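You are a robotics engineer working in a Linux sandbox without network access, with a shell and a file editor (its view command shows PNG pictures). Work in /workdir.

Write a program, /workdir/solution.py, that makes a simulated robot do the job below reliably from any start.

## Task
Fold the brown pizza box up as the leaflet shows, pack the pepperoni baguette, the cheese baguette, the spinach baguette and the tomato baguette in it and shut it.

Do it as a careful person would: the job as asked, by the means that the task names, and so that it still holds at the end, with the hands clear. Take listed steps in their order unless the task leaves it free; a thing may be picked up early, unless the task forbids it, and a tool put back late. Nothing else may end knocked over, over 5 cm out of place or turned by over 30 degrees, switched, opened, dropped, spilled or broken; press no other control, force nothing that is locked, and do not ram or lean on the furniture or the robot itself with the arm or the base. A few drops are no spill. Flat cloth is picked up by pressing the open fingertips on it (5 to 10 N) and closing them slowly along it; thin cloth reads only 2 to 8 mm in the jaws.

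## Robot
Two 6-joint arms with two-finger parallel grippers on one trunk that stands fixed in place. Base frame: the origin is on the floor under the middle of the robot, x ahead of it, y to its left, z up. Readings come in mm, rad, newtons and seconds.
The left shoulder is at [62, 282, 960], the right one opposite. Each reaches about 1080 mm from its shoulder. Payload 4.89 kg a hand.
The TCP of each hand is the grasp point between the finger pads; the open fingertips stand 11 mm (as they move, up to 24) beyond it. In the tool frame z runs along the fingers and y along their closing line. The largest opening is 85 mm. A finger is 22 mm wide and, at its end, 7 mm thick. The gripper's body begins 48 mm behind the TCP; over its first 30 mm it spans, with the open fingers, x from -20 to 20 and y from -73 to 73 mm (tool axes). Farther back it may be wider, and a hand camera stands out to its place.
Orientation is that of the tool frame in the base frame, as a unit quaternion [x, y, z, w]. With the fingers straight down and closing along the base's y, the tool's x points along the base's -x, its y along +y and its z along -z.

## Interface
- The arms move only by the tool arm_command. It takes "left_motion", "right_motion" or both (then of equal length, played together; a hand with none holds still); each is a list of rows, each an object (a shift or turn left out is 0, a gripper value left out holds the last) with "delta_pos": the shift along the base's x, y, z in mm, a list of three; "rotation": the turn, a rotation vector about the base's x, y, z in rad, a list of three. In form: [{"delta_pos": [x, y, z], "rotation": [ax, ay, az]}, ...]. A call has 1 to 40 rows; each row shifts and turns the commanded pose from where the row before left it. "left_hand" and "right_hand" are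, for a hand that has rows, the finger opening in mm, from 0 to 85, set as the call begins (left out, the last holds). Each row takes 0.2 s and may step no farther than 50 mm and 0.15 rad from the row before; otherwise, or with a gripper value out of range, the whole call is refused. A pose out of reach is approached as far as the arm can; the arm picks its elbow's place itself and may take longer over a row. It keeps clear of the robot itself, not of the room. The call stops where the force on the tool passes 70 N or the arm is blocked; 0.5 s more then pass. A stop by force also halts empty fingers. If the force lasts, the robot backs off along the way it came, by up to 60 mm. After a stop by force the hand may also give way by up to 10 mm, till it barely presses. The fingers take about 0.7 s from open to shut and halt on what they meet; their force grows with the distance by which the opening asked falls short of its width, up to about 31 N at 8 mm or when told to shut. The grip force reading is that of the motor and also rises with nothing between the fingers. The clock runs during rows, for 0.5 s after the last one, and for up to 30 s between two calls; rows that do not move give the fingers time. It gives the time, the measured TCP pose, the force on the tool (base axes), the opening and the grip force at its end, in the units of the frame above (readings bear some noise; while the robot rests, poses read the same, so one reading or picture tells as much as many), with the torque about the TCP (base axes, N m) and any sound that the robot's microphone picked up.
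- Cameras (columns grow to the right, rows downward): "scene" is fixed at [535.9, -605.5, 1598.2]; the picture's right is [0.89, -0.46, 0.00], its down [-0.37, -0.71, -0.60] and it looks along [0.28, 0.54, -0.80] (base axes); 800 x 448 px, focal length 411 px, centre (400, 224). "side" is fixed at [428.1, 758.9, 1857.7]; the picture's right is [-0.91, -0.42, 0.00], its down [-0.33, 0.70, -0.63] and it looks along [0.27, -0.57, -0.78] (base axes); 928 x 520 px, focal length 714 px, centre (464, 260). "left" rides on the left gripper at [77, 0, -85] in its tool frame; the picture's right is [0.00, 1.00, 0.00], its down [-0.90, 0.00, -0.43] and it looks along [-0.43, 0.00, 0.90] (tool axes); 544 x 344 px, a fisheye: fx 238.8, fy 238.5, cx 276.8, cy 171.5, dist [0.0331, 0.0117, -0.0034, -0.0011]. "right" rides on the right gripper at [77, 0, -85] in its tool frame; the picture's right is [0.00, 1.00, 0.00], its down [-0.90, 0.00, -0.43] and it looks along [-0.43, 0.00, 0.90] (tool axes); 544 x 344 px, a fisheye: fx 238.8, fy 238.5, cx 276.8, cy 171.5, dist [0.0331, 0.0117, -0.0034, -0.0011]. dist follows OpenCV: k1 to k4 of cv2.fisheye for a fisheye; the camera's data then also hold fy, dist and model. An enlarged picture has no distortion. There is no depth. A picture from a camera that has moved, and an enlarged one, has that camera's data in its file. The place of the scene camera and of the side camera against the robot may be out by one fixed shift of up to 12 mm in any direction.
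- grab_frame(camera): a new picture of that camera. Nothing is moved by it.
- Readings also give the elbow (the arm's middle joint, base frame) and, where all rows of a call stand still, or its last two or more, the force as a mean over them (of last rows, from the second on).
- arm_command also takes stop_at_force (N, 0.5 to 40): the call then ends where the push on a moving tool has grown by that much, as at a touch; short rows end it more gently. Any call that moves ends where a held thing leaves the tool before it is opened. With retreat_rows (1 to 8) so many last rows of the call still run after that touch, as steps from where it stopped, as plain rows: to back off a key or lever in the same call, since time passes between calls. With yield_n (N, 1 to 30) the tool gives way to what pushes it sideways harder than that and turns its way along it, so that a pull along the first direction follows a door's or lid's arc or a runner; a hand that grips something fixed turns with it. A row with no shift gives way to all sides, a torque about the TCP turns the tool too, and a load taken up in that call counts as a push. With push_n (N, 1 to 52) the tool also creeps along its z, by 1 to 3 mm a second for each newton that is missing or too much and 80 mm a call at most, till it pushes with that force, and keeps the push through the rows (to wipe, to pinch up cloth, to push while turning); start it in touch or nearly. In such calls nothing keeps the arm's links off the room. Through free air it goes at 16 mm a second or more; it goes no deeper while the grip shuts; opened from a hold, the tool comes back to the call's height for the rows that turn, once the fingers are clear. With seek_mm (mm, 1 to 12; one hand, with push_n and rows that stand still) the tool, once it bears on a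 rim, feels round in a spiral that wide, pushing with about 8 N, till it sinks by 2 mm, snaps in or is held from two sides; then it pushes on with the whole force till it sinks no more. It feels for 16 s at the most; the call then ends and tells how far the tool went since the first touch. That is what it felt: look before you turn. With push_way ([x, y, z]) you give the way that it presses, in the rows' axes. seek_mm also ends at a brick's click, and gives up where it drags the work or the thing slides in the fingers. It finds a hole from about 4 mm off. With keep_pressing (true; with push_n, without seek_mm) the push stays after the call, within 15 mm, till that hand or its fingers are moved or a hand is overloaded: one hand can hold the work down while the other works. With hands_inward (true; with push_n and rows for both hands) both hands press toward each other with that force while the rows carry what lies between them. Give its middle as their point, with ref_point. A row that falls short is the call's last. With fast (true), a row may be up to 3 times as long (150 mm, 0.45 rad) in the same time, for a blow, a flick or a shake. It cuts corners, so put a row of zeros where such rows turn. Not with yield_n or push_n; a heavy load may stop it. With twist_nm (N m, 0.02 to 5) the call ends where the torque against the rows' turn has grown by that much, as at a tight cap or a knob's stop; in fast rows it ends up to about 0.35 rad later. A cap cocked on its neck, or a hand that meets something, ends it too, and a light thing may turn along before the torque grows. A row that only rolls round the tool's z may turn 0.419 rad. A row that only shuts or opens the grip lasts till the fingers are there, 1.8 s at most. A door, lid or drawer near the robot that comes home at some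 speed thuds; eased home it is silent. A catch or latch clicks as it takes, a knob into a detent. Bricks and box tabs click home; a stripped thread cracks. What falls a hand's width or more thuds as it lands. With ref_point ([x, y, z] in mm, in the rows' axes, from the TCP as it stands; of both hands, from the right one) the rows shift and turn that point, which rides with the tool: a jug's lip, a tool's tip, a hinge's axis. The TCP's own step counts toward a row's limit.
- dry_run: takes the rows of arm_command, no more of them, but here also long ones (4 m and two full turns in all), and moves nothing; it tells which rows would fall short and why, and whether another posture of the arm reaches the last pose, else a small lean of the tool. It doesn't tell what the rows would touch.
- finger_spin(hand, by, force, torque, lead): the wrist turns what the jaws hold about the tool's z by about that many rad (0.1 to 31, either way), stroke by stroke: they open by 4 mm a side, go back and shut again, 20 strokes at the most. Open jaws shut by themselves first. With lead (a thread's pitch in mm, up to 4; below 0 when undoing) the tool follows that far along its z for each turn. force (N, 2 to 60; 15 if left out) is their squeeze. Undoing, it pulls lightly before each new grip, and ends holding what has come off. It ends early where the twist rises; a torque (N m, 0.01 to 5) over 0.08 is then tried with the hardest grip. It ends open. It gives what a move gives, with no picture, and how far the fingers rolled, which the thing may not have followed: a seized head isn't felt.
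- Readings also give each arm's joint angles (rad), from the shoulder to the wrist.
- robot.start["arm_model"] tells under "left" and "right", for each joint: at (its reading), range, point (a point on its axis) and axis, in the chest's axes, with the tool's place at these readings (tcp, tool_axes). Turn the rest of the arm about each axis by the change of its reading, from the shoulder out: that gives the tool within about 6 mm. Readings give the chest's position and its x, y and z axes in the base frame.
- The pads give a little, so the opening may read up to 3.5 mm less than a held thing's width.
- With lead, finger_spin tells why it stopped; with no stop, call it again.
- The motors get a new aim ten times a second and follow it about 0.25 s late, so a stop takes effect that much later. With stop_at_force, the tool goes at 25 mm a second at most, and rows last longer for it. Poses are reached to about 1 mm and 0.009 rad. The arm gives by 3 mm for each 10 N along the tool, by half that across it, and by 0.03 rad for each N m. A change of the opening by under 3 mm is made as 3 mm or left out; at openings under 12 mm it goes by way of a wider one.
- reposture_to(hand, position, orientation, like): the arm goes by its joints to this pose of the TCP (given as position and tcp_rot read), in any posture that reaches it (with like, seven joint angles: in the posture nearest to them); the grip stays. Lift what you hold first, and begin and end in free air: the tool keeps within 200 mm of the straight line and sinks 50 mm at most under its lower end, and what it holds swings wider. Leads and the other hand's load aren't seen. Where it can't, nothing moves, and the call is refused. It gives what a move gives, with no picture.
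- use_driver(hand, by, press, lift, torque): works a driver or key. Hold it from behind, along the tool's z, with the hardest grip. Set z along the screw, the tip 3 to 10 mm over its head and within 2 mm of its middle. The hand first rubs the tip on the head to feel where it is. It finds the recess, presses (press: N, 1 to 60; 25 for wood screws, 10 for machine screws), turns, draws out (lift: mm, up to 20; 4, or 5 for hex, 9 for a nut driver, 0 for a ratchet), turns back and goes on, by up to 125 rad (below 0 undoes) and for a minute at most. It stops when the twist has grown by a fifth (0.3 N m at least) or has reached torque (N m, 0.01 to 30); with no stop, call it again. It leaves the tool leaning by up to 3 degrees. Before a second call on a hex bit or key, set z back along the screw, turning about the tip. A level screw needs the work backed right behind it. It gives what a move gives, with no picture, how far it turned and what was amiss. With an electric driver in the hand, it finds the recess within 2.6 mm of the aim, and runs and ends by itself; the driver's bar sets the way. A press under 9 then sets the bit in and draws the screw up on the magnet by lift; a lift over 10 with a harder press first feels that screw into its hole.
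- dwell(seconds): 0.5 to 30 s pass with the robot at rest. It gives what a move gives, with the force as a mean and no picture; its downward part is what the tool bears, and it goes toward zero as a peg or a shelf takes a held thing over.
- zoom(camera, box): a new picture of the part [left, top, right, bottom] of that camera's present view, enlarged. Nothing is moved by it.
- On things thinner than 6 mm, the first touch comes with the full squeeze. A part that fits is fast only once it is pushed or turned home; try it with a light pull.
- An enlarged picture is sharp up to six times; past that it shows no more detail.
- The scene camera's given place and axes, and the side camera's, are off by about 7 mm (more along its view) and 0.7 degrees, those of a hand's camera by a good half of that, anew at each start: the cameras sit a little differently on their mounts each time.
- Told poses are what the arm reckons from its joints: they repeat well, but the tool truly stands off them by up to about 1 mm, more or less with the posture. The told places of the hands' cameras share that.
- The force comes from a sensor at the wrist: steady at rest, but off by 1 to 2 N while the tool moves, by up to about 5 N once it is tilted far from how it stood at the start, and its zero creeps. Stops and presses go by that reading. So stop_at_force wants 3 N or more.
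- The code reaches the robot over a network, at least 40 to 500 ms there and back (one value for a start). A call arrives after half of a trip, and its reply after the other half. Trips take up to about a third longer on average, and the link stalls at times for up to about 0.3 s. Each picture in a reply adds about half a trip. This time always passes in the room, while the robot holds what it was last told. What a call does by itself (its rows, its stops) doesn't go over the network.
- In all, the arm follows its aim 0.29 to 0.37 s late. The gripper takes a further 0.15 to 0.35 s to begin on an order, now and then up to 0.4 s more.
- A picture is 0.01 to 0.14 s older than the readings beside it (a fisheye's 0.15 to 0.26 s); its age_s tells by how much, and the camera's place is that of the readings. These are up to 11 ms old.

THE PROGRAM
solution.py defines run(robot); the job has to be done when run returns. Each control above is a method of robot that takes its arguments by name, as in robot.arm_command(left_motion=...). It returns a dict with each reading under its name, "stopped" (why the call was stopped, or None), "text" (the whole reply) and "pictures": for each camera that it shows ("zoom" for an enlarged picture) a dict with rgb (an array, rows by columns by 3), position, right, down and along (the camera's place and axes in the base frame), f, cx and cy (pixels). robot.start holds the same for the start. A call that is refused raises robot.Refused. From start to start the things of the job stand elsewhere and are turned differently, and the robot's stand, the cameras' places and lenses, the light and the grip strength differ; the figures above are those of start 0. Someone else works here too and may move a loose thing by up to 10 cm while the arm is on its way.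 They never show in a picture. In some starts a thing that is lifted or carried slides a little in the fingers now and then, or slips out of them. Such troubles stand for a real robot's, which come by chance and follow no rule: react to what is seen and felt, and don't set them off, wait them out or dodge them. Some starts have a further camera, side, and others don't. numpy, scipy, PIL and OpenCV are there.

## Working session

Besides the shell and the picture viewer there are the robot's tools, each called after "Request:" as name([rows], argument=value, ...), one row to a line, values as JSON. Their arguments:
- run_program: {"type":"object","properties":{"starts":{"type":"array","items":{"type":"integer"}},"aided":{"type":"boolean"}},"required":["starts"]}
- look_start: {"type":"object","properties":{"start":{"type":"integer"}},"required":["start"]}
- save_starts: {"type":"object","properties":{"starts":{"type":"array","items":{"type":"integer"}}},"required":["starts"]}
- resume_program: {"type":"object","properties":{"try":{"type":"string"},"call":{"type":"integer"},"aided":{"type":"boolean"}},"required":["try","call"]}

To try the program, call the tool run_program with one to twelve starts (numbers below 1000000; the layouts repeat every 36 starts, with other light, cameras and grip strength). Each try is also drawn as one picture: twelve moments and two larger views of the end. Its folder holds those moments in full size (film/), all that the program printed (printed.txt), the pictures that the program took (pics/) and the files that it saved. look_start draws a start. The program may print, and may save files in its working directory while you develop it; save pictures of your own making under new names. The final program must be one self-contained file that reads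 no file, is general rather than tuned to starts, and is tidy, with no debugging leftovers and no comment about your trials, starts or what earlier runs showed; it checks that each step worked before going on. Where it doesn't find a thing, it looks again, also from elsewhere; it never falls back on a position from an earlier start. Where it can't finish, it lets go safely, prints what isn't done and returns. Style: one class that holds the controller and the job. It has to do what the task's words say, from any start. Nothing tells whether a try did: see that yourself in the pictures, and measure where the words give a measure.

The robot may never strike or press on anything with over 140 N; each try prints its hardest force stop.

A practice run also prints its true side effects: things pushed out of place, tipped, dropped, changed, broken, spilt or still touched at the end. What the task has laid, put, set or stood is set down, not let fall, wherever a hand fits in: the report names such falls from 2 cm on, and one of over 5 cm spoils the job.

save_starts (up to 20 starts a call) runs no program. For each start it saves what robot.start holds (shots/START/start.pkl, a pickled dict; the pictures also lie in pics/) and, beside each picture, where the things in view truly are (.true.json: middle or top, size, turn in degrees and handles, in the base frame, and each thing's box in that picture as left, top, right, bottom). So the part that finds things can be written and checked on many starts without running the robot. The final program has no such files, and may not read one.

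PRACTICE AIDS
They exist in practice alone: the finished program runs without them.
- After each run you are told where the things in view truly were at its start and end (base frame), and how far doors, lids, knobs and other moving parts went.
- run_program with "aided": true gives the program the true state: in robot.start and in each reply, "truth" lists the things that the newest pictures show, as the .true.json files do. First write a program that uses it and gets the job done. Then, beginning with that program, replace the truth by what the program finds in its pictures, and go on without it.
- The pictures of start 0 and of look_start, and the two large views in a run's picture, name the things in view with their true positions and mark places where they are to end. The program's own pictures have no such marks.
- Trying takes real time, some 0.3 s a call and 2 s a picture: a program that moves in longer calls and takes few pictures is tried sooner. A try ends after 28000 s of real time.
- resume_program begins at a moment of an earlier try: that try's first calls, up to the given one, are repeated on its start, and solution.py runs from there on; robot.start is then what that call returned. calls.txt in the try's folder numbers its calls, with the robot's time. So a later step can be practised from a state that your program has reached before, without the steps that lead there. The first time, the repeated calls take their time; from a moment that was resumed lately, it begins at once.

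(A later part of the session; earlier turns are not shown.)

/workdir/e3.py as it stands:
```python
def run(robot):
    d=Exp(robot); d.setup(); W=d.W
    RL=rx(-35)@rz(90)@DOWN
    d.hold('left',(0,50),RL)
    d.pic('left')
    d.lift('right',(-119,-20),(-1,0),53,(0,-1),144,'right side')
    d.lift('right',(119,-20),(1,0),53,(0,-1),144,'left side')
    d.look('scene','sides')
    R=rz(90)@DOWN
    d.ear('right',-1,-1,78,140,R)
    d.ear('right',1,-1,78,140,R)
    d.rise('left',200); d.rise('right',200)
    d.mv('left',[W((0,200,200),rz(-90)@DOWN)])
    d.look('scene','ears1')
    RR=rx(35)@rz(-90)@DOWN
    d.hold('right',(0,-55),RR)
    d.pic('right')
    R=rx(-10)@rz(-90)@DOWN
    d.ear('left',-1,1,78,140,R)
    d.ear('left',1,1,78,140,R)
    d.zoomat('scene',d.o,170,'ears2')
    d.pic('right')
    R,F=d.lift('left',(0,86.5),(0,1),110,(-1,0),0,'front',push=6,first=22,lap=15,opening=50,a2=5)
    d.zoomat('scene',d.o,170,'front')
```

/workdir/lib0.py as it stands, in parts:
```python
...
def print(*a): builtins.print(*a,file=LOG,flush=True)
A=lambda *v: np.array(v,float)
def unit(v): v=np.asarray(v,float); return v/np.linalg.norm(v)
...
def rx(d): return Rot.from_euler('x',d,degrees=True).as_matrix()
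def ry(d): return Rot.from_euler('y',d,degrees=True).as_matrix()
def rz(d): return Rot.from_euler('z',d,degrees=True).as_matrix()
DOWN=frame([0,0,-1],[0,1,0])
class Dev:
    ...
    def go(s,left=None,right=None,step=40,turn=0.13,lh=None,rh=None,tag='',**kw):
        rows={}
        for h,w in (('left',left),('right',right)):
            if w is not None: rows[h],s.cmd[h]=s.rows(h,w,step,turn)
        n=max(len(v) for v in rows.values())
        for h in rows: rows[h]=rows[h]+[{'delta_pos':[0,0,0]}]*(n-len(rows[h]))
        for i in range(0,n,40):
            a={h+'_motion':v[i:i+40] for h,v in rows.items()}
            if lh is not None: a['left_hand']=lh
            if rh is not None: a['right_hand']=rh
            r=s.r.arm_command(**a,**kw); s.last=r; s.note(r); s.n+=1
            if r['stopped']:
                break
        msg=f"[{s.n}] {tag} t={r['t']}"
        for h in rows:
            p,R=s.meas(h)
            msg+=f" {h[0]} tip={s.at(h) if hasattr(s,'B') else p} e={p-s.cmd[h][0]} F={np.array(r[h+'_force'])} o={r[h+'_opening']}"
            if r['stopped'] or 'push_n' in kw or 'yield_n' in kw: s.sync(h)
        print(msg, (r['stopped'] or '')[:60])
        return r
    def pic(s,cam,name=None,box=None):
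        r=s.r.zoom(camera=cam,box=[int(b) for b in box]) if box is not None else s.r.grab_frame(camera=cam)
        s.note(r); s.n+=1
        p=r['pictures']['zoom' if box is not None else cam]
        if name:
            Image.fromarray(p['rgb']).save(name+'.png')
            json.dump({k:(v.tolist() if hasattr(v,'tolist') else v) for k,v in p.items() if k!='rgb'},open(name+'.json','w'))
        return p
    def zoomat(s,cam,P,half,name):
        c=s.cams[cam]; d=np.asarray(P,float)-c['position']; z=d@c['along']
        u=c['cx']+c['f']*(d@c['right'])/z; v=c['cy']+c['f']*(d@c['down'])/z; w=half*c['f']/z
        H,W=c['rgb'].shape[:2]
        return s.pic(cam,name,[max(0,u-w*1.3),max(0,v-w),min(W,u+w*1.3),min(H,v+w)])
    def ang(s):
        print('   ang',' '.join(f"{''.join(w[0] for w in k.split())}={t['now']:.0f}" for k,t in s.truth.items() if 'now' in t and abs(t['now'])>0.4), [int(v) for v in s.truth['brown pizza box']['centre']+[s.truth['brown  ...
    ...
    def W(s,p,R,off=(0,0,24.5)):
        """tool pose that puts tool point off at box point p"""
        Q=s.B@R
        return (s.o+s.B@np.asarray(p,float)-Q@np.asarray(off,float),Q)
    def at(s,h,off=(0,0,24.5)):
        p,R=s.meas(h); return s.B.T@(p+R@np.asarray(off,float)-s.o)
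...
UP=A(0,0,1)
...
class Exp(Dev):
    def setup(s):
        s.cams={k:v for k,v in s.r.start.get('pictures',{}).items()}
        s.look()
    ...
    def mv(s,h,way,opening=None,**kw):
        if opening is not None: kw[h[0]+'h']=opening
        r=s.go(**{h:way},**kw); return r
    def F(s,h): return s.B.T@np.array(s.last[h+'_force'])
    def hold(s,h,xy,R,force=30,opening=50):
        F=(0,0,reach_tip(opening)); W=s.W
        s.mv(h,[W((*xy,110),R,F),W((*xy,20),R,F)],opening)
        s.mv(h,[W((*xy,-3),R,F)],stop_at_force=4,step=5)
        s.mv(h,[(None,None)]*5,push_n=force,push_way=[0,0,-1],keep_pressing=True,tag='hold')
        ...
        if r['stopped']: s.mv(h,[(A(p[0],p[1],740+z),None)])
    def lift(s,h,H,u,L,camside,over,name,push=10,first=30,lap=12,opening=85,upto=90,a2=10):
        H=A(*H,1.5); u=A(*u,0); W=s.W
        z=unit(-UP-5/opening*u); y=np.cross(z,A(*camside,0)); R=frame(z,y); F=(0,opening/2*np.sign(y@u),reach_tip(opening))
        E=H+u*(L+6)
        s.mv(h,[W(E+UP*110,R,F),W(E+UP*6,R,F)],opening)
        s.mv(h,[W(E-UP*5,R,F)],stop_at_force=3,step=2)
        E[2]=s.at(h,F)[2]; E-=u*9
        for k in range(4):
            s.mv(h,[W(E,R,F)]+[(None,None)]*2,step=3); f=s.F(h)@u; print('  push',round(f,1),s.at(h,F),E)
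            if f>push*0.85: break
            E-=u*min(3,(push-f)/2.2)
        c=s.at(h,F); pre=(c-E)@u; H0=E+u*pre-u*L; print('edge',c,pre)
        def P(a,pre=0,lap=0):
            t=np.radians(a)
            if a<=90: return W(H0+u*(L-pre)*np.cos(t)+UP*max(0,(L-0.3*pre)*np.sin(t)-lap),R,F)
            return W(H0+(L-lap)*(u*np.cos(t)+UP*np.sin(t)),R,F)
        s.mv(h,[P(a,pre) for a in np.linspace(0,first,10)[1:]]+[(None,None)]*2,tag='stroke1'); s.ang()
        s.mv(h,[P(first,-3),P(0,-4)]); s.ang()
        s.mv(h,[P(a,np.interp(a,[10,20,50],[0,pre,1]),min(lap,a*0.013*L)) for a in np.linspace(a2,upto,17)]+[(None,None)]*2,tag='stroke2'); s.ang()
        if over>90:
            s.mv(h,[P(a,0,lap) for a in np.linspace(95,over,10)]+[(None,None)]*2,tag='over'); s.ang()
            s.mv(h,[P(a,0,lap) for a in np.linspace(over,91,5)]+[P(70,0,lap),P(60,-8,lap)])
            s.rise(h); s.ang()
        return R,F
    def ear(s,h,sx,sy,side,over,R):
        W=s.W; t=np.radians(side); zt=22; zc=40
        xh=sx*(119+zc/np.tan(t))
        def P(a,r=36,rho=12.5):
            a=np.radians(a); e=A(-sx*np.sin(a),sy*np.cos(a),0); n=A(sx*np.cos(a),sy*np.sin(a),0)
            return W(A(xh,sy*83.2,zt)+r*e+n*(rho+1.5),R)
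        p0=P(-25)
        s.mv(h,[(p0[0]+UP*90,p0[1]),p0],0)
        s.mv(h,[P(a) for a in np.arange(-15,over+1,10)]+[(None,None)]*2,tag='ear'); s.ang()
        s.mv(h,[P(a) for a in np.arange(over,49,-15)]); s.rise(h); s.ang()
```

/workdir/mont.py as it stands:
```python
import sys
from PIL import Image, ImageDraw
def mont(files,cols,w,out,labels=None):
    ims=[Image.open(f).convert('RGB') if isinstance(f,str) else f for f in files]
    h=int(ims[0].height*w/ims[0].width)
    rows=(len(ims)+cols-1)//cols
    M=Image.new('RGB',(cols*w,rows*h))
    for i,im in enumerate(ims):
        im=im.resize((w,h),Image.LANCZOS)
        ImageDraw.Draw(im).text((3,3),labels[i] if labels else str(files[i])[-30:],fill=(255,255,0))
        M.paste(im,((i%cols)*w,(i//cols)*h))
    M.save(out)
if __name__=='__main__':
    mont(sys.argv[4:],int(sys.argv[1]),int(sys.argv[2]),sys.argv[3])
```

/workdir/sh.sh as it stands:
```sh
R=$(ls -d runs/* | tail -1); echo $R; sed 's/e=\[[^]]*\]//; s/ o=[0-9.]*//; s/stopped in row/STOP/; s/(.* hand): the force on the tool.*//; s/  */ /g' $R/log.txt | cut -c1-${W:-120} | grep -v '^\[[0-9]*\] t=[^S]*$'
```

Request:
run_program(starts=[14], aided=true)

```text
start 14: the program ran to its end; ended at 144 s after 62 calls; force stops 0; side effects: none; picture: runs/012_start14/film.png
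truly, at the start (base frame, mm): brown pizza box middle [713.0, -110.0, 741.0], turned 172.0 degrees; pepperoni baguette middle [664.0, 251.0, 757.0], turned -108.0 degrees; brown pizza box inside top [713.0, -112.0, 743.0], turned 172.0 degrees; cheese baguette middle [739.0, 224.0, 757.0], turned -113.0 degrees; spinach baguette middle [814.0, 196.0, 757.0], turned -109.0 degrees; tomato baguette middle [889.0, 168.0, 757.0], turned -111.0 degrees; brown pizza box right back ear middle [553.0, -201.0, 741.0], turned to 0.0 degrees (shut 90.0, open 0.0); brown pizza box right side middle [569.0, -89.0, 741.0], turned to 0.0 degrees (shut 90.0, open 0.0); brown pizza box right lid wing middle [547.0, -313.0, 741.0], turned to 0.0 degrees (shut 90.0, open 0.0); brown pizza box back wall middle [697.0, -223.0, 741.0], turned to -0.0 degrees (shut 90.0, open 0.0); brown pizza box right front ear middle [586.0, 22.0, 741.0], turned to -0.0 degrees (shut 90.0, open 0.0); brown pizza box lid middle [681.0, -329.0, 741.0], turned to 0.0 degrees (shut 90.0, open 0.0); baguette board middle [777.0, 210.0, 744.0], turned -110.0 degrees; brown pizza box front wall middle [730.0, 2.0, 741.0], turned to -0.0 degrees (shut 90.0, open 0.0); brown pizza box inner wall middle [738.0, 60.0, 741.0], turned to -0.0 degrees (shut 90.0, open 0.0); brown pizza box wall top middle [734.0, 31.0, 741.0], turned to -0.0 degrees (shut 90.0, open 0.0)
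truly, at the end (base frame, mm): brown pizza box middle [712.0, -122.0, 742.0], turned 172.0 degrees; pepperoni baguette middle [664.0, 251.0, 757.0], turned -108.0 degrees; brown pizza box inside top [712.0, -124.0, 743.0], turned 172.0 degrees; cheese baguette middle [739.0, 224.0, 757.0], turned -113.0 degrees; spinach baguette middle [814.0, 196.0, 757.0], turned -109.0 degrees; tomato baguette middle [889.0, 168.0, 757.0], turned -111.0 degrees; brown pizza box left back ear middle [800.0, -228.0, 776.0], turned to 72.6 degrees (shut 90.0, open 0.0); brown pizza box back wall middle [696.0, -234.0, 742.0], turned to -0.0 degrees (shut 90.0, open 0.0); brown pizza box front wall middle [729.0, -10.0, 742.0], turned to 0.0 degrees (shut 90.0, open 0.0); brown pizza box left side middle [839.0, -141.0, 767.0], turned to 69.6 degrees (shut 90.0, open 0.0); brown pizza box wall top middle [733.0, 19.0, 742.0], turned to -0.0 degrees (shut 90.0, open 0.0); brown pizza box inner wall middle [737.0, 48.0, 742.0], turned to -0.0 degrees (shut 90.0, open 0.0); brown pizza box left front ear middle [856.0, -30.0, 766.0], turned to -0.7 degrees (shut 90.0, open 0.0); brown pizza box lid middle [680.0, -341.0, 741.0], turned to 0.0 degrees (shut 90.0, open 0.0); brown pizza box right front ear middle [585.0, 10.0, 742.0], turned to 0.0 degrees (shut 90.0, open 0.0); brown pizza box left lid wing middle [813.0, -364.0, 741.0], turned to 0.0 degrees (shut 90.0, open 0.0)
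truly, parts that move: brown pizza box right back ear turns from 90 (shut) to 0 (open) degrees: 0 at the start, 0 to 0 on the way, 0 at the end; brown pizza box right side turns from 90 (shut) to 0 (open) degrees: 0 at the start, 0 to 0.1 on the way, 0.1 at the end; brown pizza box right lid wing turns from 90 (shut) to 0 (open) degrees: 0 at the start, 0 to 0 on the way, 0 at the end; brown pizza box back wall turns from 90 (shut) to 0 (open) degrees: -0 at the start, -0 to -0 on the way, -0 at the end; brown pizza box right front ear turns from 90 (shut) to 0 (open) degrees: -0 at the start, -0 to -0 on the way, 0 at the end; brown pizza box lid turns from 90 (shut) to 0 (open) degrees: 0 at the start, 0 to 0 on the way, 0 at the end; brown pizza box front wall turns from 90 (shut) to 0 (open) degrees: -0 at the start, -0 to -0 on the way, 0 at the end; brown pizza box inner wall turns from 90 (shut) to 0 (open) degrees: -0 at the start, -0 to -0 on the way, -0 at the end
```

```bash
cd /workdir; bash sh.sh; R=$(ls -d runs/* | tail -1); python3 mont.py 2 600 v/a.png $R/ears2.png $R/front.png; tail -3 $R/calls.txt
```

```text
runs/012_start14
 ang [713, -110, 741, 172]
[3] t=5.8 l tip=[ 0.2 47.7 6.5] F=[-1.9 0.9 1.5] STOP 4 
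[4] hold t=7.7 l tip=[ 1.1 47.4 5.5] F=[-6.3 0.6 29.7] 
[7] t=13.9 r tip=[-135.2 -20.4 -11. ] F=[-0.1 0.2 0.2] STOP 6 
 push 7.0 [-171.6 -19.7 -0.2] [-169. -20. 0.2]
 push 8.6 [-171.2 -19.8 -0.3] [-167.6 -20. 0.2]
edge [-171.2 -19.8 -0.3] 3.5346113499361707
[10] stroke1 t=20.5 r tip=[-117.9 -19.6 14.7] F=[-0.2 -0.1 -0.8] 
 ang [715, -110, 741, 172]
 ang [715, -110, 741, 172]
[12] stroke2 t=26.4 r tip=[-74.5 -20.2 29.9] F=[-0.8 0. -0.2] 
 ang [715, -110, 741, 172]
[13] over t=29.7 r tip=[-41.8 -19.2 13.2] F=[0.1 0.2 0.1] 
 ang [715, -110, 741, 172]
 ang [715, -110, 741, 172]
[17] t=39.5 r tip=[135.3 -19.1 -11.6] F=[-1. 0. 1.5] STOP 6 
 push 10.4 [172.2 -20.5 -0.1] [169. -20. -0.4]
edge [172.2 -20.5 -0.1] 3.1548834763945024
[19] stroke1 t=44.6 r tip=[121.6 -20.7 14.3] F=[ 8.4 -1.6 -0.7] 
 ang ls=29 [714, -110, 741, 172]
 ang ls=9 [714, -110, 741, 172]
[21] stroke2 t=50.5 r tip=[ 77.6 -20.9 29.5] F=[ 4.1 -2.1 0.8] 
 ang ls=90 [714, -110, 741, 172]
[22] over t=53.8 r tip=[ 45.7 -20.8 15.7] F=[ 7.6 -2. 4.6] 
 ang lfe=-9 ls=140 lbe=-9 [714, -110, 741, 172]
 ang lfe=-1 ls=73 lbe=-1 [714, -110, 741, 172]
 ang lfe=-1 ls=73 lbe=-1 [714, -110, 741, 172]
[27] ear t=65.6 r tip=[-91.4 -68.6 22.3] F=[ 0. -0.6 -0.2] 
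 ang lfe=-1 ls=73 lbe=-1 [714, -110, 741, 172]
 ang lfe=-1 ls=73 lbe=-1 [714, -110, 741, 172]
[31] ear t=76.7 r tip=[ 92.5 -67. 21.4] F=[-0.8 -0.4 0.1] 
 ang lfe=-1 ls=72 lbe=138 [714, -110, 741, 172]
 ang lfe=-1 ls=70 lbe=73 [714, -110, 741, 172]
[34] t=81.8 l tip=[-1. 47.1 77.9] F=[-1.4 0.3 -0.1] STOP 3 (left hand): the held thing left the tool; 
 ang lfe=-1 ls=70 lbe=73 [714, -110, 742, 172]
[41] hold t=99.5 r tip=[ 54.1 -79.6 85.2] F=[-0.6 0.4 0.9] 
[44] ear t=106.8 l tip=[-91.3 67.3 22.7] F=[-0.6 0.5 0. ] 
 ang lfe=-1 ls=70 lbe=73 [714, -110, 742, 172]
 ang lfe=-1 ls=70 lbe=73 [714, -110, 742, 172]
[48] ear t=117.5 l tip=[ 82.7 67.8 112.1] F=[-1.2 0.3 0.4] 
 ang lfe=-1 ls=70 lbe=73 [714, -110, 742, 172]
 ang lfe=-1 ls=70 lbe=73 [714, -110, 742, 172]
[54] t=127.8 l tip=[ 0.8 177.6 -0.2] F=[-0.6 0. 1.7] STOP 5 
 push 0.7 [ 1.1 193.5 1. ] [ 0. 193.5 1.3]
 push 0.6 [ 0.3 190.4 1.4] [ 0. 191.1 1.3]
 push 0.6 [ -0.3 188.7 1.2] [ 0. 188.6 1.3]
 push 0.4 [ 0.2 185.4 1.4] [ 0. 186.1 1.3]
edge [ 0.2 185.4 1.4] 1.82575681458286
[59] stroke1 t=137.4 l tip=[ 0.2 150.3 40.8] F=[-0.4 0.3 -0.1] 
 ang lfe=-1 ls=70 lbe=73 [712, -122, 742, 172]
 ang lfe=-1 ls=70 lbe=73 [712, -122, 742, 172]
[61] stroke2 t=143.6 l tip=[ 0.2 50.2 93.7] F=[-0.2 0.5 0. ] 
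 ang lfe=-1 ls=70 lbe=73 [712, -122, 742, 172]
60 138.9 s arm_command
61 143.6 s arm_command
62 143.8 s zoom
```

View /workdir/v/a.png

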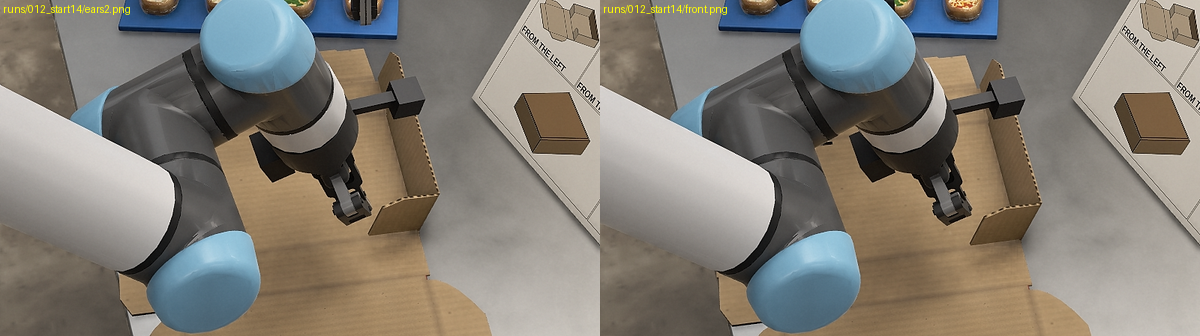

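```bash
cd /workdir
cat >> lib0.py <<'E'
def arm_axes(h,p,z):
    b=A(60,420 if h=='left' else -420,960); d=-134 if h=='left' else 134
    w=p-242*z; q=w-b; rho=np.hypot(q[0],q[1]); a=np.arctan2(q[1],q[0])-np.arcsin(d/rho)
    er=A(np.cos(a),np.sin(a),0); et=A(-er[1],er[0],0); a5=unit(np.cross(z,et)); v=w-100*a5
    return a5, 817-np.hypot((v-b)@er,v[2]-b[2])
def roll_of(h,p,R):
    a5,_=arm_axes(h,p,R[:,2]); return np.arctan2(np.cross(-a5,R[:,0])@R[:,2],-a5@R[:,0])
def from_roll(h,p,z,phi):
    a5,_=arm_axes(h,p,z); x=-a5*np.cos(phi)+np.cross(z,-a5)*np.sin(phi); return np.column_stack([x,np.cross(z,x),z])
def glide(s,h,pose):
    p0,R0=s.cmd[h]; p1,R1=pose; f0,f1=roll_of(h,p0,R0),roll_of(h,p1,R1); out=[]
    n=int(max(np.linalg.norm(p1-p0)/45,(abs(f1-f0)+np.arccos(np.clip(R0[:,2]@R1[:,2],-1,1)))/0.12))+1
    for t in np.linspace(0,1,n+1)[1:]:
        p=p0+t*(p1-p0); out.append((p,from_roll(h,p,unit(R0[:,2]*(1-t)+R1[:,2]*t),f0+t*(f1-f0))))
    return out
Dev.glide=glide
E
python3 - <<'E'
s=open('lib0.py').read()
s=s.replace("s.mv(h,[W((*xy,110),R,F),W((*xy,20),R,F)],opening)","s.mv(h,s.glide(h,W((*xy,110),R,F))+[W((*xy,20),R,F)],opening)")
s=s.replace("s.mv(h,[W(E+UP*110,R,F),W(E+UP*6,R,F)],opening)","s.mv(h,s.glide(h,W(E+UP*110,R,F))+[W(E+UP*6,R,F)],opening)")
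s=s.replace("s.mv(h,[(p0[0]+UP*90,p0[1]),p0],0)","s.mv(h,s.glide(h,(p0[0]+UP*90,p0[1]))+[p0],0)")
s=s.replace("force=30,opening=50","force=40,opening=50").replace("push=10,first=30","push=14,first=30")
s=s.replace("            if r['stopped'] or 'push_n'","            if np.linalg.norm(p-s.cmd[h][0])>12 and not r['stopped'] and 'push_n' not in kw: msg+=' SHORT '+r['text'][-200:]\n            if r['stopped'] or 'push_n'")
s=s.replace("print('  push',round(f,1),s.at(h,F),E)","msg=f'{k} {f:.1f}'").replace("print('edge',c,pre)","print('edge',c,round(pre,1),msg)")
open('lib0.py','w').write(s)
s=open('e3.py').read()
s=s.replace("d.mv('left',[W((0,200,200),rz(-90)@DOWN)])","d.mv('left',d.glide('left',W((0,200,200),rz(-90)@DOWN)))").replace("push=6,first=22","push=8,first=22")
open('e3.py','w').write(s)
E
cat lib0.py e3.py > solution.py
```

```text
(no output)
```

Request:
run_program(starts=[14], aided=true)

```text
start 14: the program ran to its end; ended at 152 s after 60 calls; force stops 0; side effects: snack box is still touched; picture: runs/013_start14/film.png
truly, at the start (base frame, mm): brown pizza box middle [713.0, -110.0, 741.0], turned 172.0 degrees; pepperoni baguette middle [664.0, 251.0, 757.0], turned -108.0 degrees; brown pizza box inside top [713.0, -112.0, 743.0], turned 172.0 degrees; cheese baguette middle [739.0, 224.0, 757.0], turned -113.0 degrees; spinach baguette middle [814.0, 196.0, 757.0], turned -109.0 degrees; tomato baguette middle [889.0, 168.0, 757.0], turned -111.0 degrees; brown pizza box right back ear middle [553.0, -201.0, 741.0], turned to 0.0 degrees (shut 90.0, open 0.0); brown pizza box right side middle [569.0, -89.0, 741.0], turned to 0.0 degrees (shut 90.0, open 0.0); brown pizza box right lid wing middle [547.0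, -313.0, 741.0], turned to 0.0 degrees (shut 90.0, open 0.0); brown pizza box back wall middle [697.0, -223.0, 741.0], turned to -0.0 degrees (shut 90.0, open 0.0); brown pizza box right front ear middle [586.0, 22.0, 741.0], turned to -0.0 degrees (shut 90.0, open 0.0); brown pizza box lid middle [681.0, -329.0, 741.0], turned to 0.0 degrees (shut 90.0, open 0.0); baguette board middle [777.0, 210.0, 744.0], turned -110.0 degrees; brown pizza box front wall middle [730.0, 2.0, 741.0], turned to -0.0 degrees (shut 90.0, open 0.0); brown pizza box inner wall middle [738.0, 60.0, 741.0], turned to -0.0 degrees (shut 90.0, open 0.0); brown pizza box wall top middle [734.0, 31.0, 741.0], turned to -0.0 degrees (shut 90.0, open 0.0)
truly, at the end (base frame, mm): brown pizza box middle [718.0, -110.0, 741.0], turned 172.0 degrees; pepperoni baguette middle [664.0, 251.0, 757.0], turned -108.0 degrees; brown pizza box inside top [717.0, -112.0, 743.0], turned 172.0 degrees; cheese baguette middle [739.0, 224.0, 757.0], turned -113.0 degrees; spinach baguette middle [814.0, 196.0, 757.0], turned -109.0 degrees; tomato baguette middle [889.0, 168.0, 757.0], turned -111.0 degrees; brown pizza box back wall middle [702.0, -223.0, 741.0], turned to 0.0 degrees (shut 90.0, open 0.0); brown pizza box right back ear middle [604.0, -188.0, 776.0], turned to 71.6 degrees (shut 90.0, open 0.0); brown pizza box left back ear middle [806.0, -216.0, 776.0], turned to 72.2 degrees (shut 90.0, open 0.0); brown pizza box front wall middle [733.0, 2.0, 742.0], turned to 0.4 degrees (shut 90.0, open 0.0); brown pizza box right front ear middle [629.0, -5.0, 776.0], turned to 71.8 degrees (shut 90.0, open 0.0); brown pizza box wall top middle [737.0, 31.0, 742.0], turned to -0.3 degrees (shut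 90.0, open 0.0); brown pizza box right side middle [591.0, -93.0, 767.0], turned to 70.1 degrees (shut 90.0, open 0.0); brown pizza box left side middle [845.0, -128.0, 766.0], turned to 69.3 degrees (shut 90.0, open 0.0); brown pizza box lid middle [687.0, -330.0, 741.0], turned to -0.0 degrees (shut 90.0, open 0.0); brown pizza box inner wall middle [741.0, 60.0, 742.0], turned to -0.0 degrees (shut 90.0, open 0.0)
truly, parts that move: brown pizza box right back ear turns from 90 (shut) to 0 (open) degrees: 0 at the start, -10.4 to 135.8 on the way, 71.6 at the end; brown pizza box right side turns from 90 (shut) to 0 (open) degrees: 0 at the start, 0 to 140 on the way, 70.1 at the end; brown pizza box right lid wing turns from 90 (shut) to 0 (open) degrees: 0 at the start, 0 to 0 on the way, 0 at the end; brown pizza box back wall turns from 90 (shut) to 0 (open) degrees: -0 at the start, -0 to -0 on the way, 0 at the end; brown pizza box right front ear turns from 90 (shut) to 0 (open) degrees: -0 at the start, -10.4 to 136.2 on the way, 71.8 at the end; brown pizza box lid turns from 90 (shut) to 0 (open) degrees: 0 at the start, 0 to 0 on the way, -0 at the end; brown pizza box front wall turns from 90 (shut) to 0 (open) degrees: -0 at the start, -0 to 0.5 on the way, 0.4 at the end; brown pizza box inner wall turns from 90 (shut) to 0 (open) degrees: -0 at the start, -0 to -0 on the way, -0 at the end
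```

```bash
cd /workdir; bash sh.sh | grep -v STOP; R=$(ls -d runs/* | tail -1); python3 mont.py 2 600 v/a.png $R/ears2.png $R/front.png; tail -1 $R/calls.txt
```

```text
runs/013_start14
 ang [713, -110, 741, 172]
[4] hold t=9.8 l tip=[ 1.1 46.8 5.3] F=[-8.6 1.7 39.7] 
edge [-169. -20.4 -0.3] 4.4 2 12.0
[11] stroke1 t=25.0 r tip=[-118.9 -20.4 13.2] F=[-10. 1.6 -0.2] 
 ang rs=28 [716, -110, 741, 172]
 ang rs=8 [716, -110, 741, 172]
[13] stroke2 t=31.0 r tip=[-74. -19.9 30.3] F=[-4.7 0.6 1.6] 
 ang rs=88 [717, -110, 741, 172]
[14] over t=34.2 r tip=[-40.8 -19.5 15.7] F=[-5.1 2.2 7.6] 
 ang rbe=-10 rs=140 rfe=-10 [717, -110, 741, 172]
 ang rbe=-1 rs=73 rfe=-1 [717, -110, 741, 172]
edge [174.1 -20.9 0.9] 5.1 0 14.0
[20] stroke1 t=48.9 r tip=[122.9 -21.2 15.4] F=[ 9.3 -3.1 0.3] 
 ang rbe=-1 rs=73 rfe=-0 ls=31 [716, -110, 741, 172]
 ang rbe=-1 rs=73 rfe=-0 ls=10 [716, -110, 741, 172]
[22] stroke2 t=54.8 r tip=[ 79.6 -20.6 30.4] F=[ 4.2 -1.4 1. ] 
 ang rbe=-1 rs=73 rfe=-0 ls=90 [716, -110, 741, 172]
[23] over t=58.1 r tip=[ 48. -20.4 16.6] F=[ 4.6 -2.3 6.3] 
 ang rbe=-1 rs=73 rfe=-0 lfe=-8 ls=139 lbe=-8 [716, -110, 741, 172]
 ang rbe=-1 rs=73 rfe=-0 lfe=-1 ls=73 lbe=-1 [716, -110, 741, 172]
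 ang rbe=-1 rs=73 rfe=-0 lfe=-1 ls=73 lbe=-1 [716, -110, 741, 172]
[28] ear t=69.7 r tip=[-92.2 -68.2 21.8] F=[ 0.1 -1.1 0. ] 
 ang rbe=136 rs=74 rfe=-0 lfe=-1 ls=73 lbe=-1 [716, -110, 741, 172]
 ang rbe=72 rs=70 rfe=-0 lfe=-1 ls=73 lbe=-1 [716, -110, 741, 172]
[32] ear t=81.9 r tip=[ 91.3 -67.9 21.1] F=[-1.3 -0.2 0.3] 
 ang rbe=72 rs=70 rfe=-0 lfe=-1 ls=72 lbe=136 [717, -110, 741, 172]
 ang rbe=72 rs=70 rfe=-0 lfe=-1 ls=69 lbe=72 [717, -110, 741, 172]
 ang rbe=72 rs=70 rfe=-0 lfe=-1 ls=69 lbe=72 [717, -110, 742, 172]
[42] hold t=109.8 r tip=[ -0.5 -51.6 4.7] F=[-5.3 1.8 39.6] 
[45] ear t=118.0 l tip=[-91.9 66.8 23.1] F=[-0.2 0.9 0.9] 
 ang rbe=72 rs=73 rfe=136 lfe=-1 ls=69 lbe=72 [717, -110, 741, 172]
 ang rbe=72 rs=70 rfe=72 lfe=-1 ls=69 lbe=72 [717, -110, 741, 172]
[48] t=125.1 l tip=[144.1 110.1 112.3] F=[-0.7 0.3 0.4] SHORT : [351.0, -426.9, 1270.0]
left joints allow a turn about the tool's z of: [1.571, -4.363]
chest position: [-0.8, 0.3, 960.1]
chest axes: [[1.0, 0.0, 0.001], [0.0, 1.0, -0.0002], [-0.001, 0.0002, 1.0]] 
[49] ear t=129.6 l tip=[ 81.1 67.9 112.1] F=[-0.7 0.4 0.2] SHORT : [351.0, -426.9, 1270.0]
left joints allow a turn about the tool's z of: [1.571, -4.363]
chest position: [-0.9, 0.3, 960.1]
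chest axes: [[1.0, 0.0, 0.001], [0.0, 1.0, -0.0002], [-0.001, 0.0002, 1.0]] 
 ang rbe=72 rs=70 rfe=72 lfe=-1 ls=69 lbe=72 [717, -110, 741, 172]
[50] t=131.8 l tip=[ 97.3 117.7 112.9] F=[-0.8 -0.1 0.3] SHORT : [351.0, -426.9, 1270.0]
left joints allow a turn about the tool's z of: [1.571, -4.363]
chest position: [-0.8, 0.3, 960.1]
chest axes: [[1.0, 0.0, 0.001], [0.0, 1.0, -0.0003], [-0.001, 0.0003, 1.0]] 
 ang rbe=72 rs=70 rfe=72 lfe=-1 ls=69 lbe=72 [717, -110, 741, 172]
edge [ -0.4 196.2 0.9] 2.7 0 7.0
[57] stroke1 t=145.0 l tip=[ -0.5 161.2 40.8] F=[-0.5 0.7 -0.3] 
 ang rbe=72 rs=70 rfe=72 fw=0 lfe=-1 ls=69 lbe=72 [717, -110, 741, 172]
 ang rbe=72 rs=70 rfe=72 fw=0 lfe=-1 ls=69 lbe=72 [718, -110, 741, 172]
[59] stroke2 t=151.1 l tip=[-0.9 61.4 94.2] F=[-0.5 0.9 0.3] 
 ang rbe=72 rs=70 rfe=72 lfe=-1 ls=69 lbe=72 [718, -110, 741, 172]
60 151.4 s zoom
```

View /workdir/v/a.png

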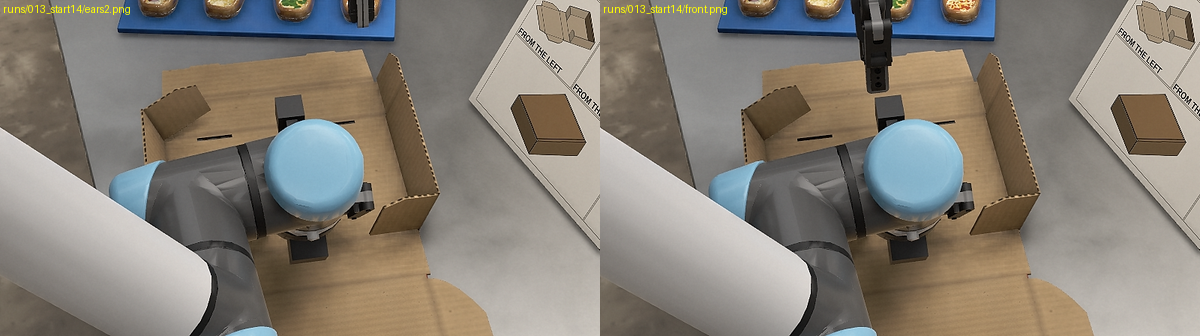

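```bash
cd /workdir; python3 - <<'E'
s=open('lib0.py').read()
s=s.replace("msg+=' SHORT '+r['text'][-200:]","msg+=' SHORT '+' '.join(l for l in r['text'].split('\\n') if not l.startswith(('left','right','chest','t:','truth')))[:200]")
open('lib0.py','w').write(s)
E
cat > e3.py <<'E'
def run(robot):
    d=Exp(robot); d.setup(); W=d.W; d.pic('right')
    R=ry(-12)@rx(-10)@rz(-90)@DOWN
    d.ear('left',1,1,76,140,R)
    d.pic('left'); d.pic('side')
    R,F=d.lift('left',(0,86.5),(0,1),110,(-1,0),0,'front',push=14,first=22,lap=15,opening=50,a2=5,upto=80)
    d.zoomat('side',d.o,170,'front'); d.pic('scene')
    for y,z in ((90,85),(75,75),(60,65),(50,55),(48,45),(52,35)):
        d.mv('left',[W((0,y,z),R,F)]+[(None,None)]*2,step=5,tag=f'in{y},{z}'); d.ang()
    d.zoomat('side',d.o,170,'front2'); d.pic('scene')
    d.mv('left',[W((0,55,60),R,F),W((0,100,110),R,F),W((0,140,130),R,F)],step=10,tag='out'); d.ang()
    d.zoomat('side',d.o,170,'front3')
E
cat lib0.py e3.py > solution.py
```

```text
(no output)
```

Request:
resume_program(try="013_start14", call=47, aided=true)

```text
start 14: the program crashed; ended at 155 s after 15 calls; force stops 0; side effects: snack box is still touched; picture: runs/014_start14/film.png
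truly, at the start (base frame, mm): brown pizza box middle [713.0, -110.0, 741.0], turned 172.0 degrees; pepperoni baguette middle [664.0, 251.0, 757.0], turned -108.0 degrees; brown pizza box inside top [713.0, -112.0, 743.0], turned 172.0 degrees; cheese baguette middle [739.0, 224.0, 757.0], turned -113.0 degrees; spinach baguette middle [814.0, 196.0, 757.0], turned -109.0 degrees; tomato baguette middle [889.0, 168.0, 757.0], turned -111.0 degrees; brown pizza box right back ear middle [553.0, -201.0, 741.0], turned to 0.0 degrees (shut 90.0, open 0.0); brown pizza box right side middle [569.0, -89.0, 741.0], turned to 0.0 degrees (shut 90.0, open 0.0); brown pizza box right lid wing middle [547.0, -313.0, 741.0], turned to 0.0 degrees (shut 90.0, open 0.0); brown pizza box back wall middle [697.0, -223.0, 741.0], turned to -0.0 degrees (shut 90.0, open 0.0); brown pizza box right front ear middle [586.0, 22.0, 741.0], turned to -0.0 degrees (shut 90.0, open 0.0); brown pizza box lid middle [681.0, -329.0, 741.0], turned to 0.0 degrees (shut 90.0, open 0.0); baguette board middle [777.0, 210.0, 744.0], turned -110.0 degrees; brown pizza box front wall middle [730.0, 2.0, 741.0], turned to -0.0 degrees (shut 90.0, open 0.0); brown pizza box inner wall middle [738.0, 60.0, 741.0], turned to -0.0 degrees (shut 90.0, open 0.0); brown pizza box wall top middle [734.0, 31.0, 741.0], turned to -0.0 degrees (shut 90.0, open 0.0)
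truly, at the end (base frame, mm): brown pizza box middle [718.0, -111.0, 741.0], turned 172.0 degrees; pepperoni baguette middle [664.0, 251.0, 757.0], turned -108.0 degrees; brown pizza box inside top [717.0, -113.0, 743.0], turned 172.0 degrees; cheese baguette middle [739.0, 224.0, 757.0], turned -113.0 degrees; spinach baguette middle [814.0, 196.0, 757.0], turned -109.0 degrees; tomato baguette middle [889.0, 168.0, 757.0], turned -111.0 degrees; brown pizza box back wall middle [702.0, -223.0, 742.0], turned to 0.0 degrees (shut 90.0, open 0.0); brown pizza box right back ear middle [604.0, -189.0, 776.0], turned to 71.6 degrees (shut 90.0, open 0.0); brown pizza box left back ear middle [806.0, -216.0, 776.0], turned to 72.1 degrees (shut 90.0, open 0.0); brown pizza box front wall middle [733.0, 1.0, 742.0], turned to 0.3 degrees (shut 90.0, open 0.0); brown pizza box wall top middle [737.0, 31.0, 742.0], turned to -0.2 degrees (shut 90.0, open 0.0); brown pizza box right front ear middle [629.0, -5.0, 776.0], turned to 71.7 degrees (shut 90.0, open 0.0); brown pizza box left front ear middle [831.0, -33.0, 776.0], turned to 70.8 degrees (shut 90.0, open 0.0); brown pizza box right side middle [591.0, -93.0, 767.0], turned to 70.1 degrees (shut 90.0, open 0.0); brown pizza box left side middle [844.0, -128.0, 767.0], turned to 70.3 degrees (shut 90.0, open 0.0); brown pizza box inner wall middle [741.0, 60.0, 742.0], turned to -0.1 degrees (shut 90.0, open 0.0)
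truly, parts that move: brown pizza box right back ear turns from 90 (shut) to 0 (open) degrees: 0 at the start, -10.4 to 135.8 on the way, 71.6 at the end; brown pizza box right side turns from 90 (shut) to 0 (open) degrees: 0 at the start, 0 to 140 on the way, 70.1 at the end; brown pizza box right lid wing turns from 90 (shut) to 0 (open) degrees: 0 at the start, 0 to 0 on the way, 0 at the end; brown pizza box back wall turns from 90 (shut) to 0 (open) degrees: -0 at the start, -0 to -0 on the way, 0 at the end; brown pizza box right front ear turns from 90 (shut) to 0 (open) degrees: -0 at the start, -10.4 to 136.2 on the way, 71.7 at the end; brown pizza box lid turns from 90 (shut) to 0 (open) degrees: 0 at the start, 0 to 0 on the way, -0 at the end; brown pizza box front wall turns from 90 (shut) to 0 (open) degrees: -0 at the start, -0 to 11.9 on the way, 0.3 at the end; brown pizza box inner wall turns from 90 (shut) to 0 (open) degrees: -0 at the start, -0.1 to 10 on the way, -0.1 at the end
Traceback (most recent call last):
  File "solution.py", line 171, in run
    d.zoomat('side',d.o,170,'front'); d.pic('scene')
    ~~~~~~~~^^^^^^^^^^^^^^^^^^^^^^^^
  File "solution.py", line 66, in zoomat
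    c=s.cams[cam]; d=np.asarray(P,float)-c['position']; z=d@c['along']
      ~~~~~~^^^^^
KeyError: 'side'
```

```bash
cd /workdir; bash sh.sh | grep -v STOP | sed 's/ [rl]be=[0-9]*//g'; R=$(ls -d runs/* | tail -1); python3 mont.py 3 500 v/a.png $R/front.png $R/front2.png $R/front3.png; tail -1 $R/calls.txt
```

```text
runs/014_start14
 ang rfe=72 rs=70 ls=69 [717, -110, 741, 172]
[4] ear t=131.0 l tip=[92.7 67.7 22.7] F=[-1.3 1.1 1.1] 
 ang rfe=72 rs=70 ls=72 lfe=135 [717, -110, 741, 172]
 ang rfe=72 rs=70 ls=70 lfe=71 [717, -110, 741, 172]
edge [ 1. 195.4 1.1] 4.9 1 12.1
[13] stroke1 t=148.5 l tip=[ 0.9 160.4 40.1] F=[1. 7.8 1.1] 
 ang rfe=72 rs=70 ls=70 fw=12 wt=11 iw=10 lfe=71 [718, -111, 741, 172]
 ang rfe=72 rs=70 ls=70 lfe=71 [718, -111, 741, 172]
[15] stroke2 t=154.6 l tip=[ 0.3 79.7 92.4] F=[-0.4 0.6 0. ] 
 ang rfe=72 rs=70 ls=70 lfe=71 [718, -111, 741, 172]
62 154.6 s arm_commandTraceback (most recent call last):
  File "/workdir/mont.py", line 14, in <module>
    mont(sys.argv[4:],int(sys.argv[1]),int(sys.argv[2]),sys.argv[3])
    ~~~~^^^^^^^^^^^^^^^^^^^^^^^^^^^^^^^^^^^^^^^^^^^^^^^^^^^^^^^^^^^^
  File "/workdir/mont.py", line 4, in mont
    ims=[Image.open(f).convert('RGB') if isinstance(f,str) else f for f in files]
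         ~~~~~~~~~~^^^
    fp = builtins.open(filename, "rb")
FileNotFoundError: [Errno 2] No such file or directory: 'runs/014_start14/front.png'
```

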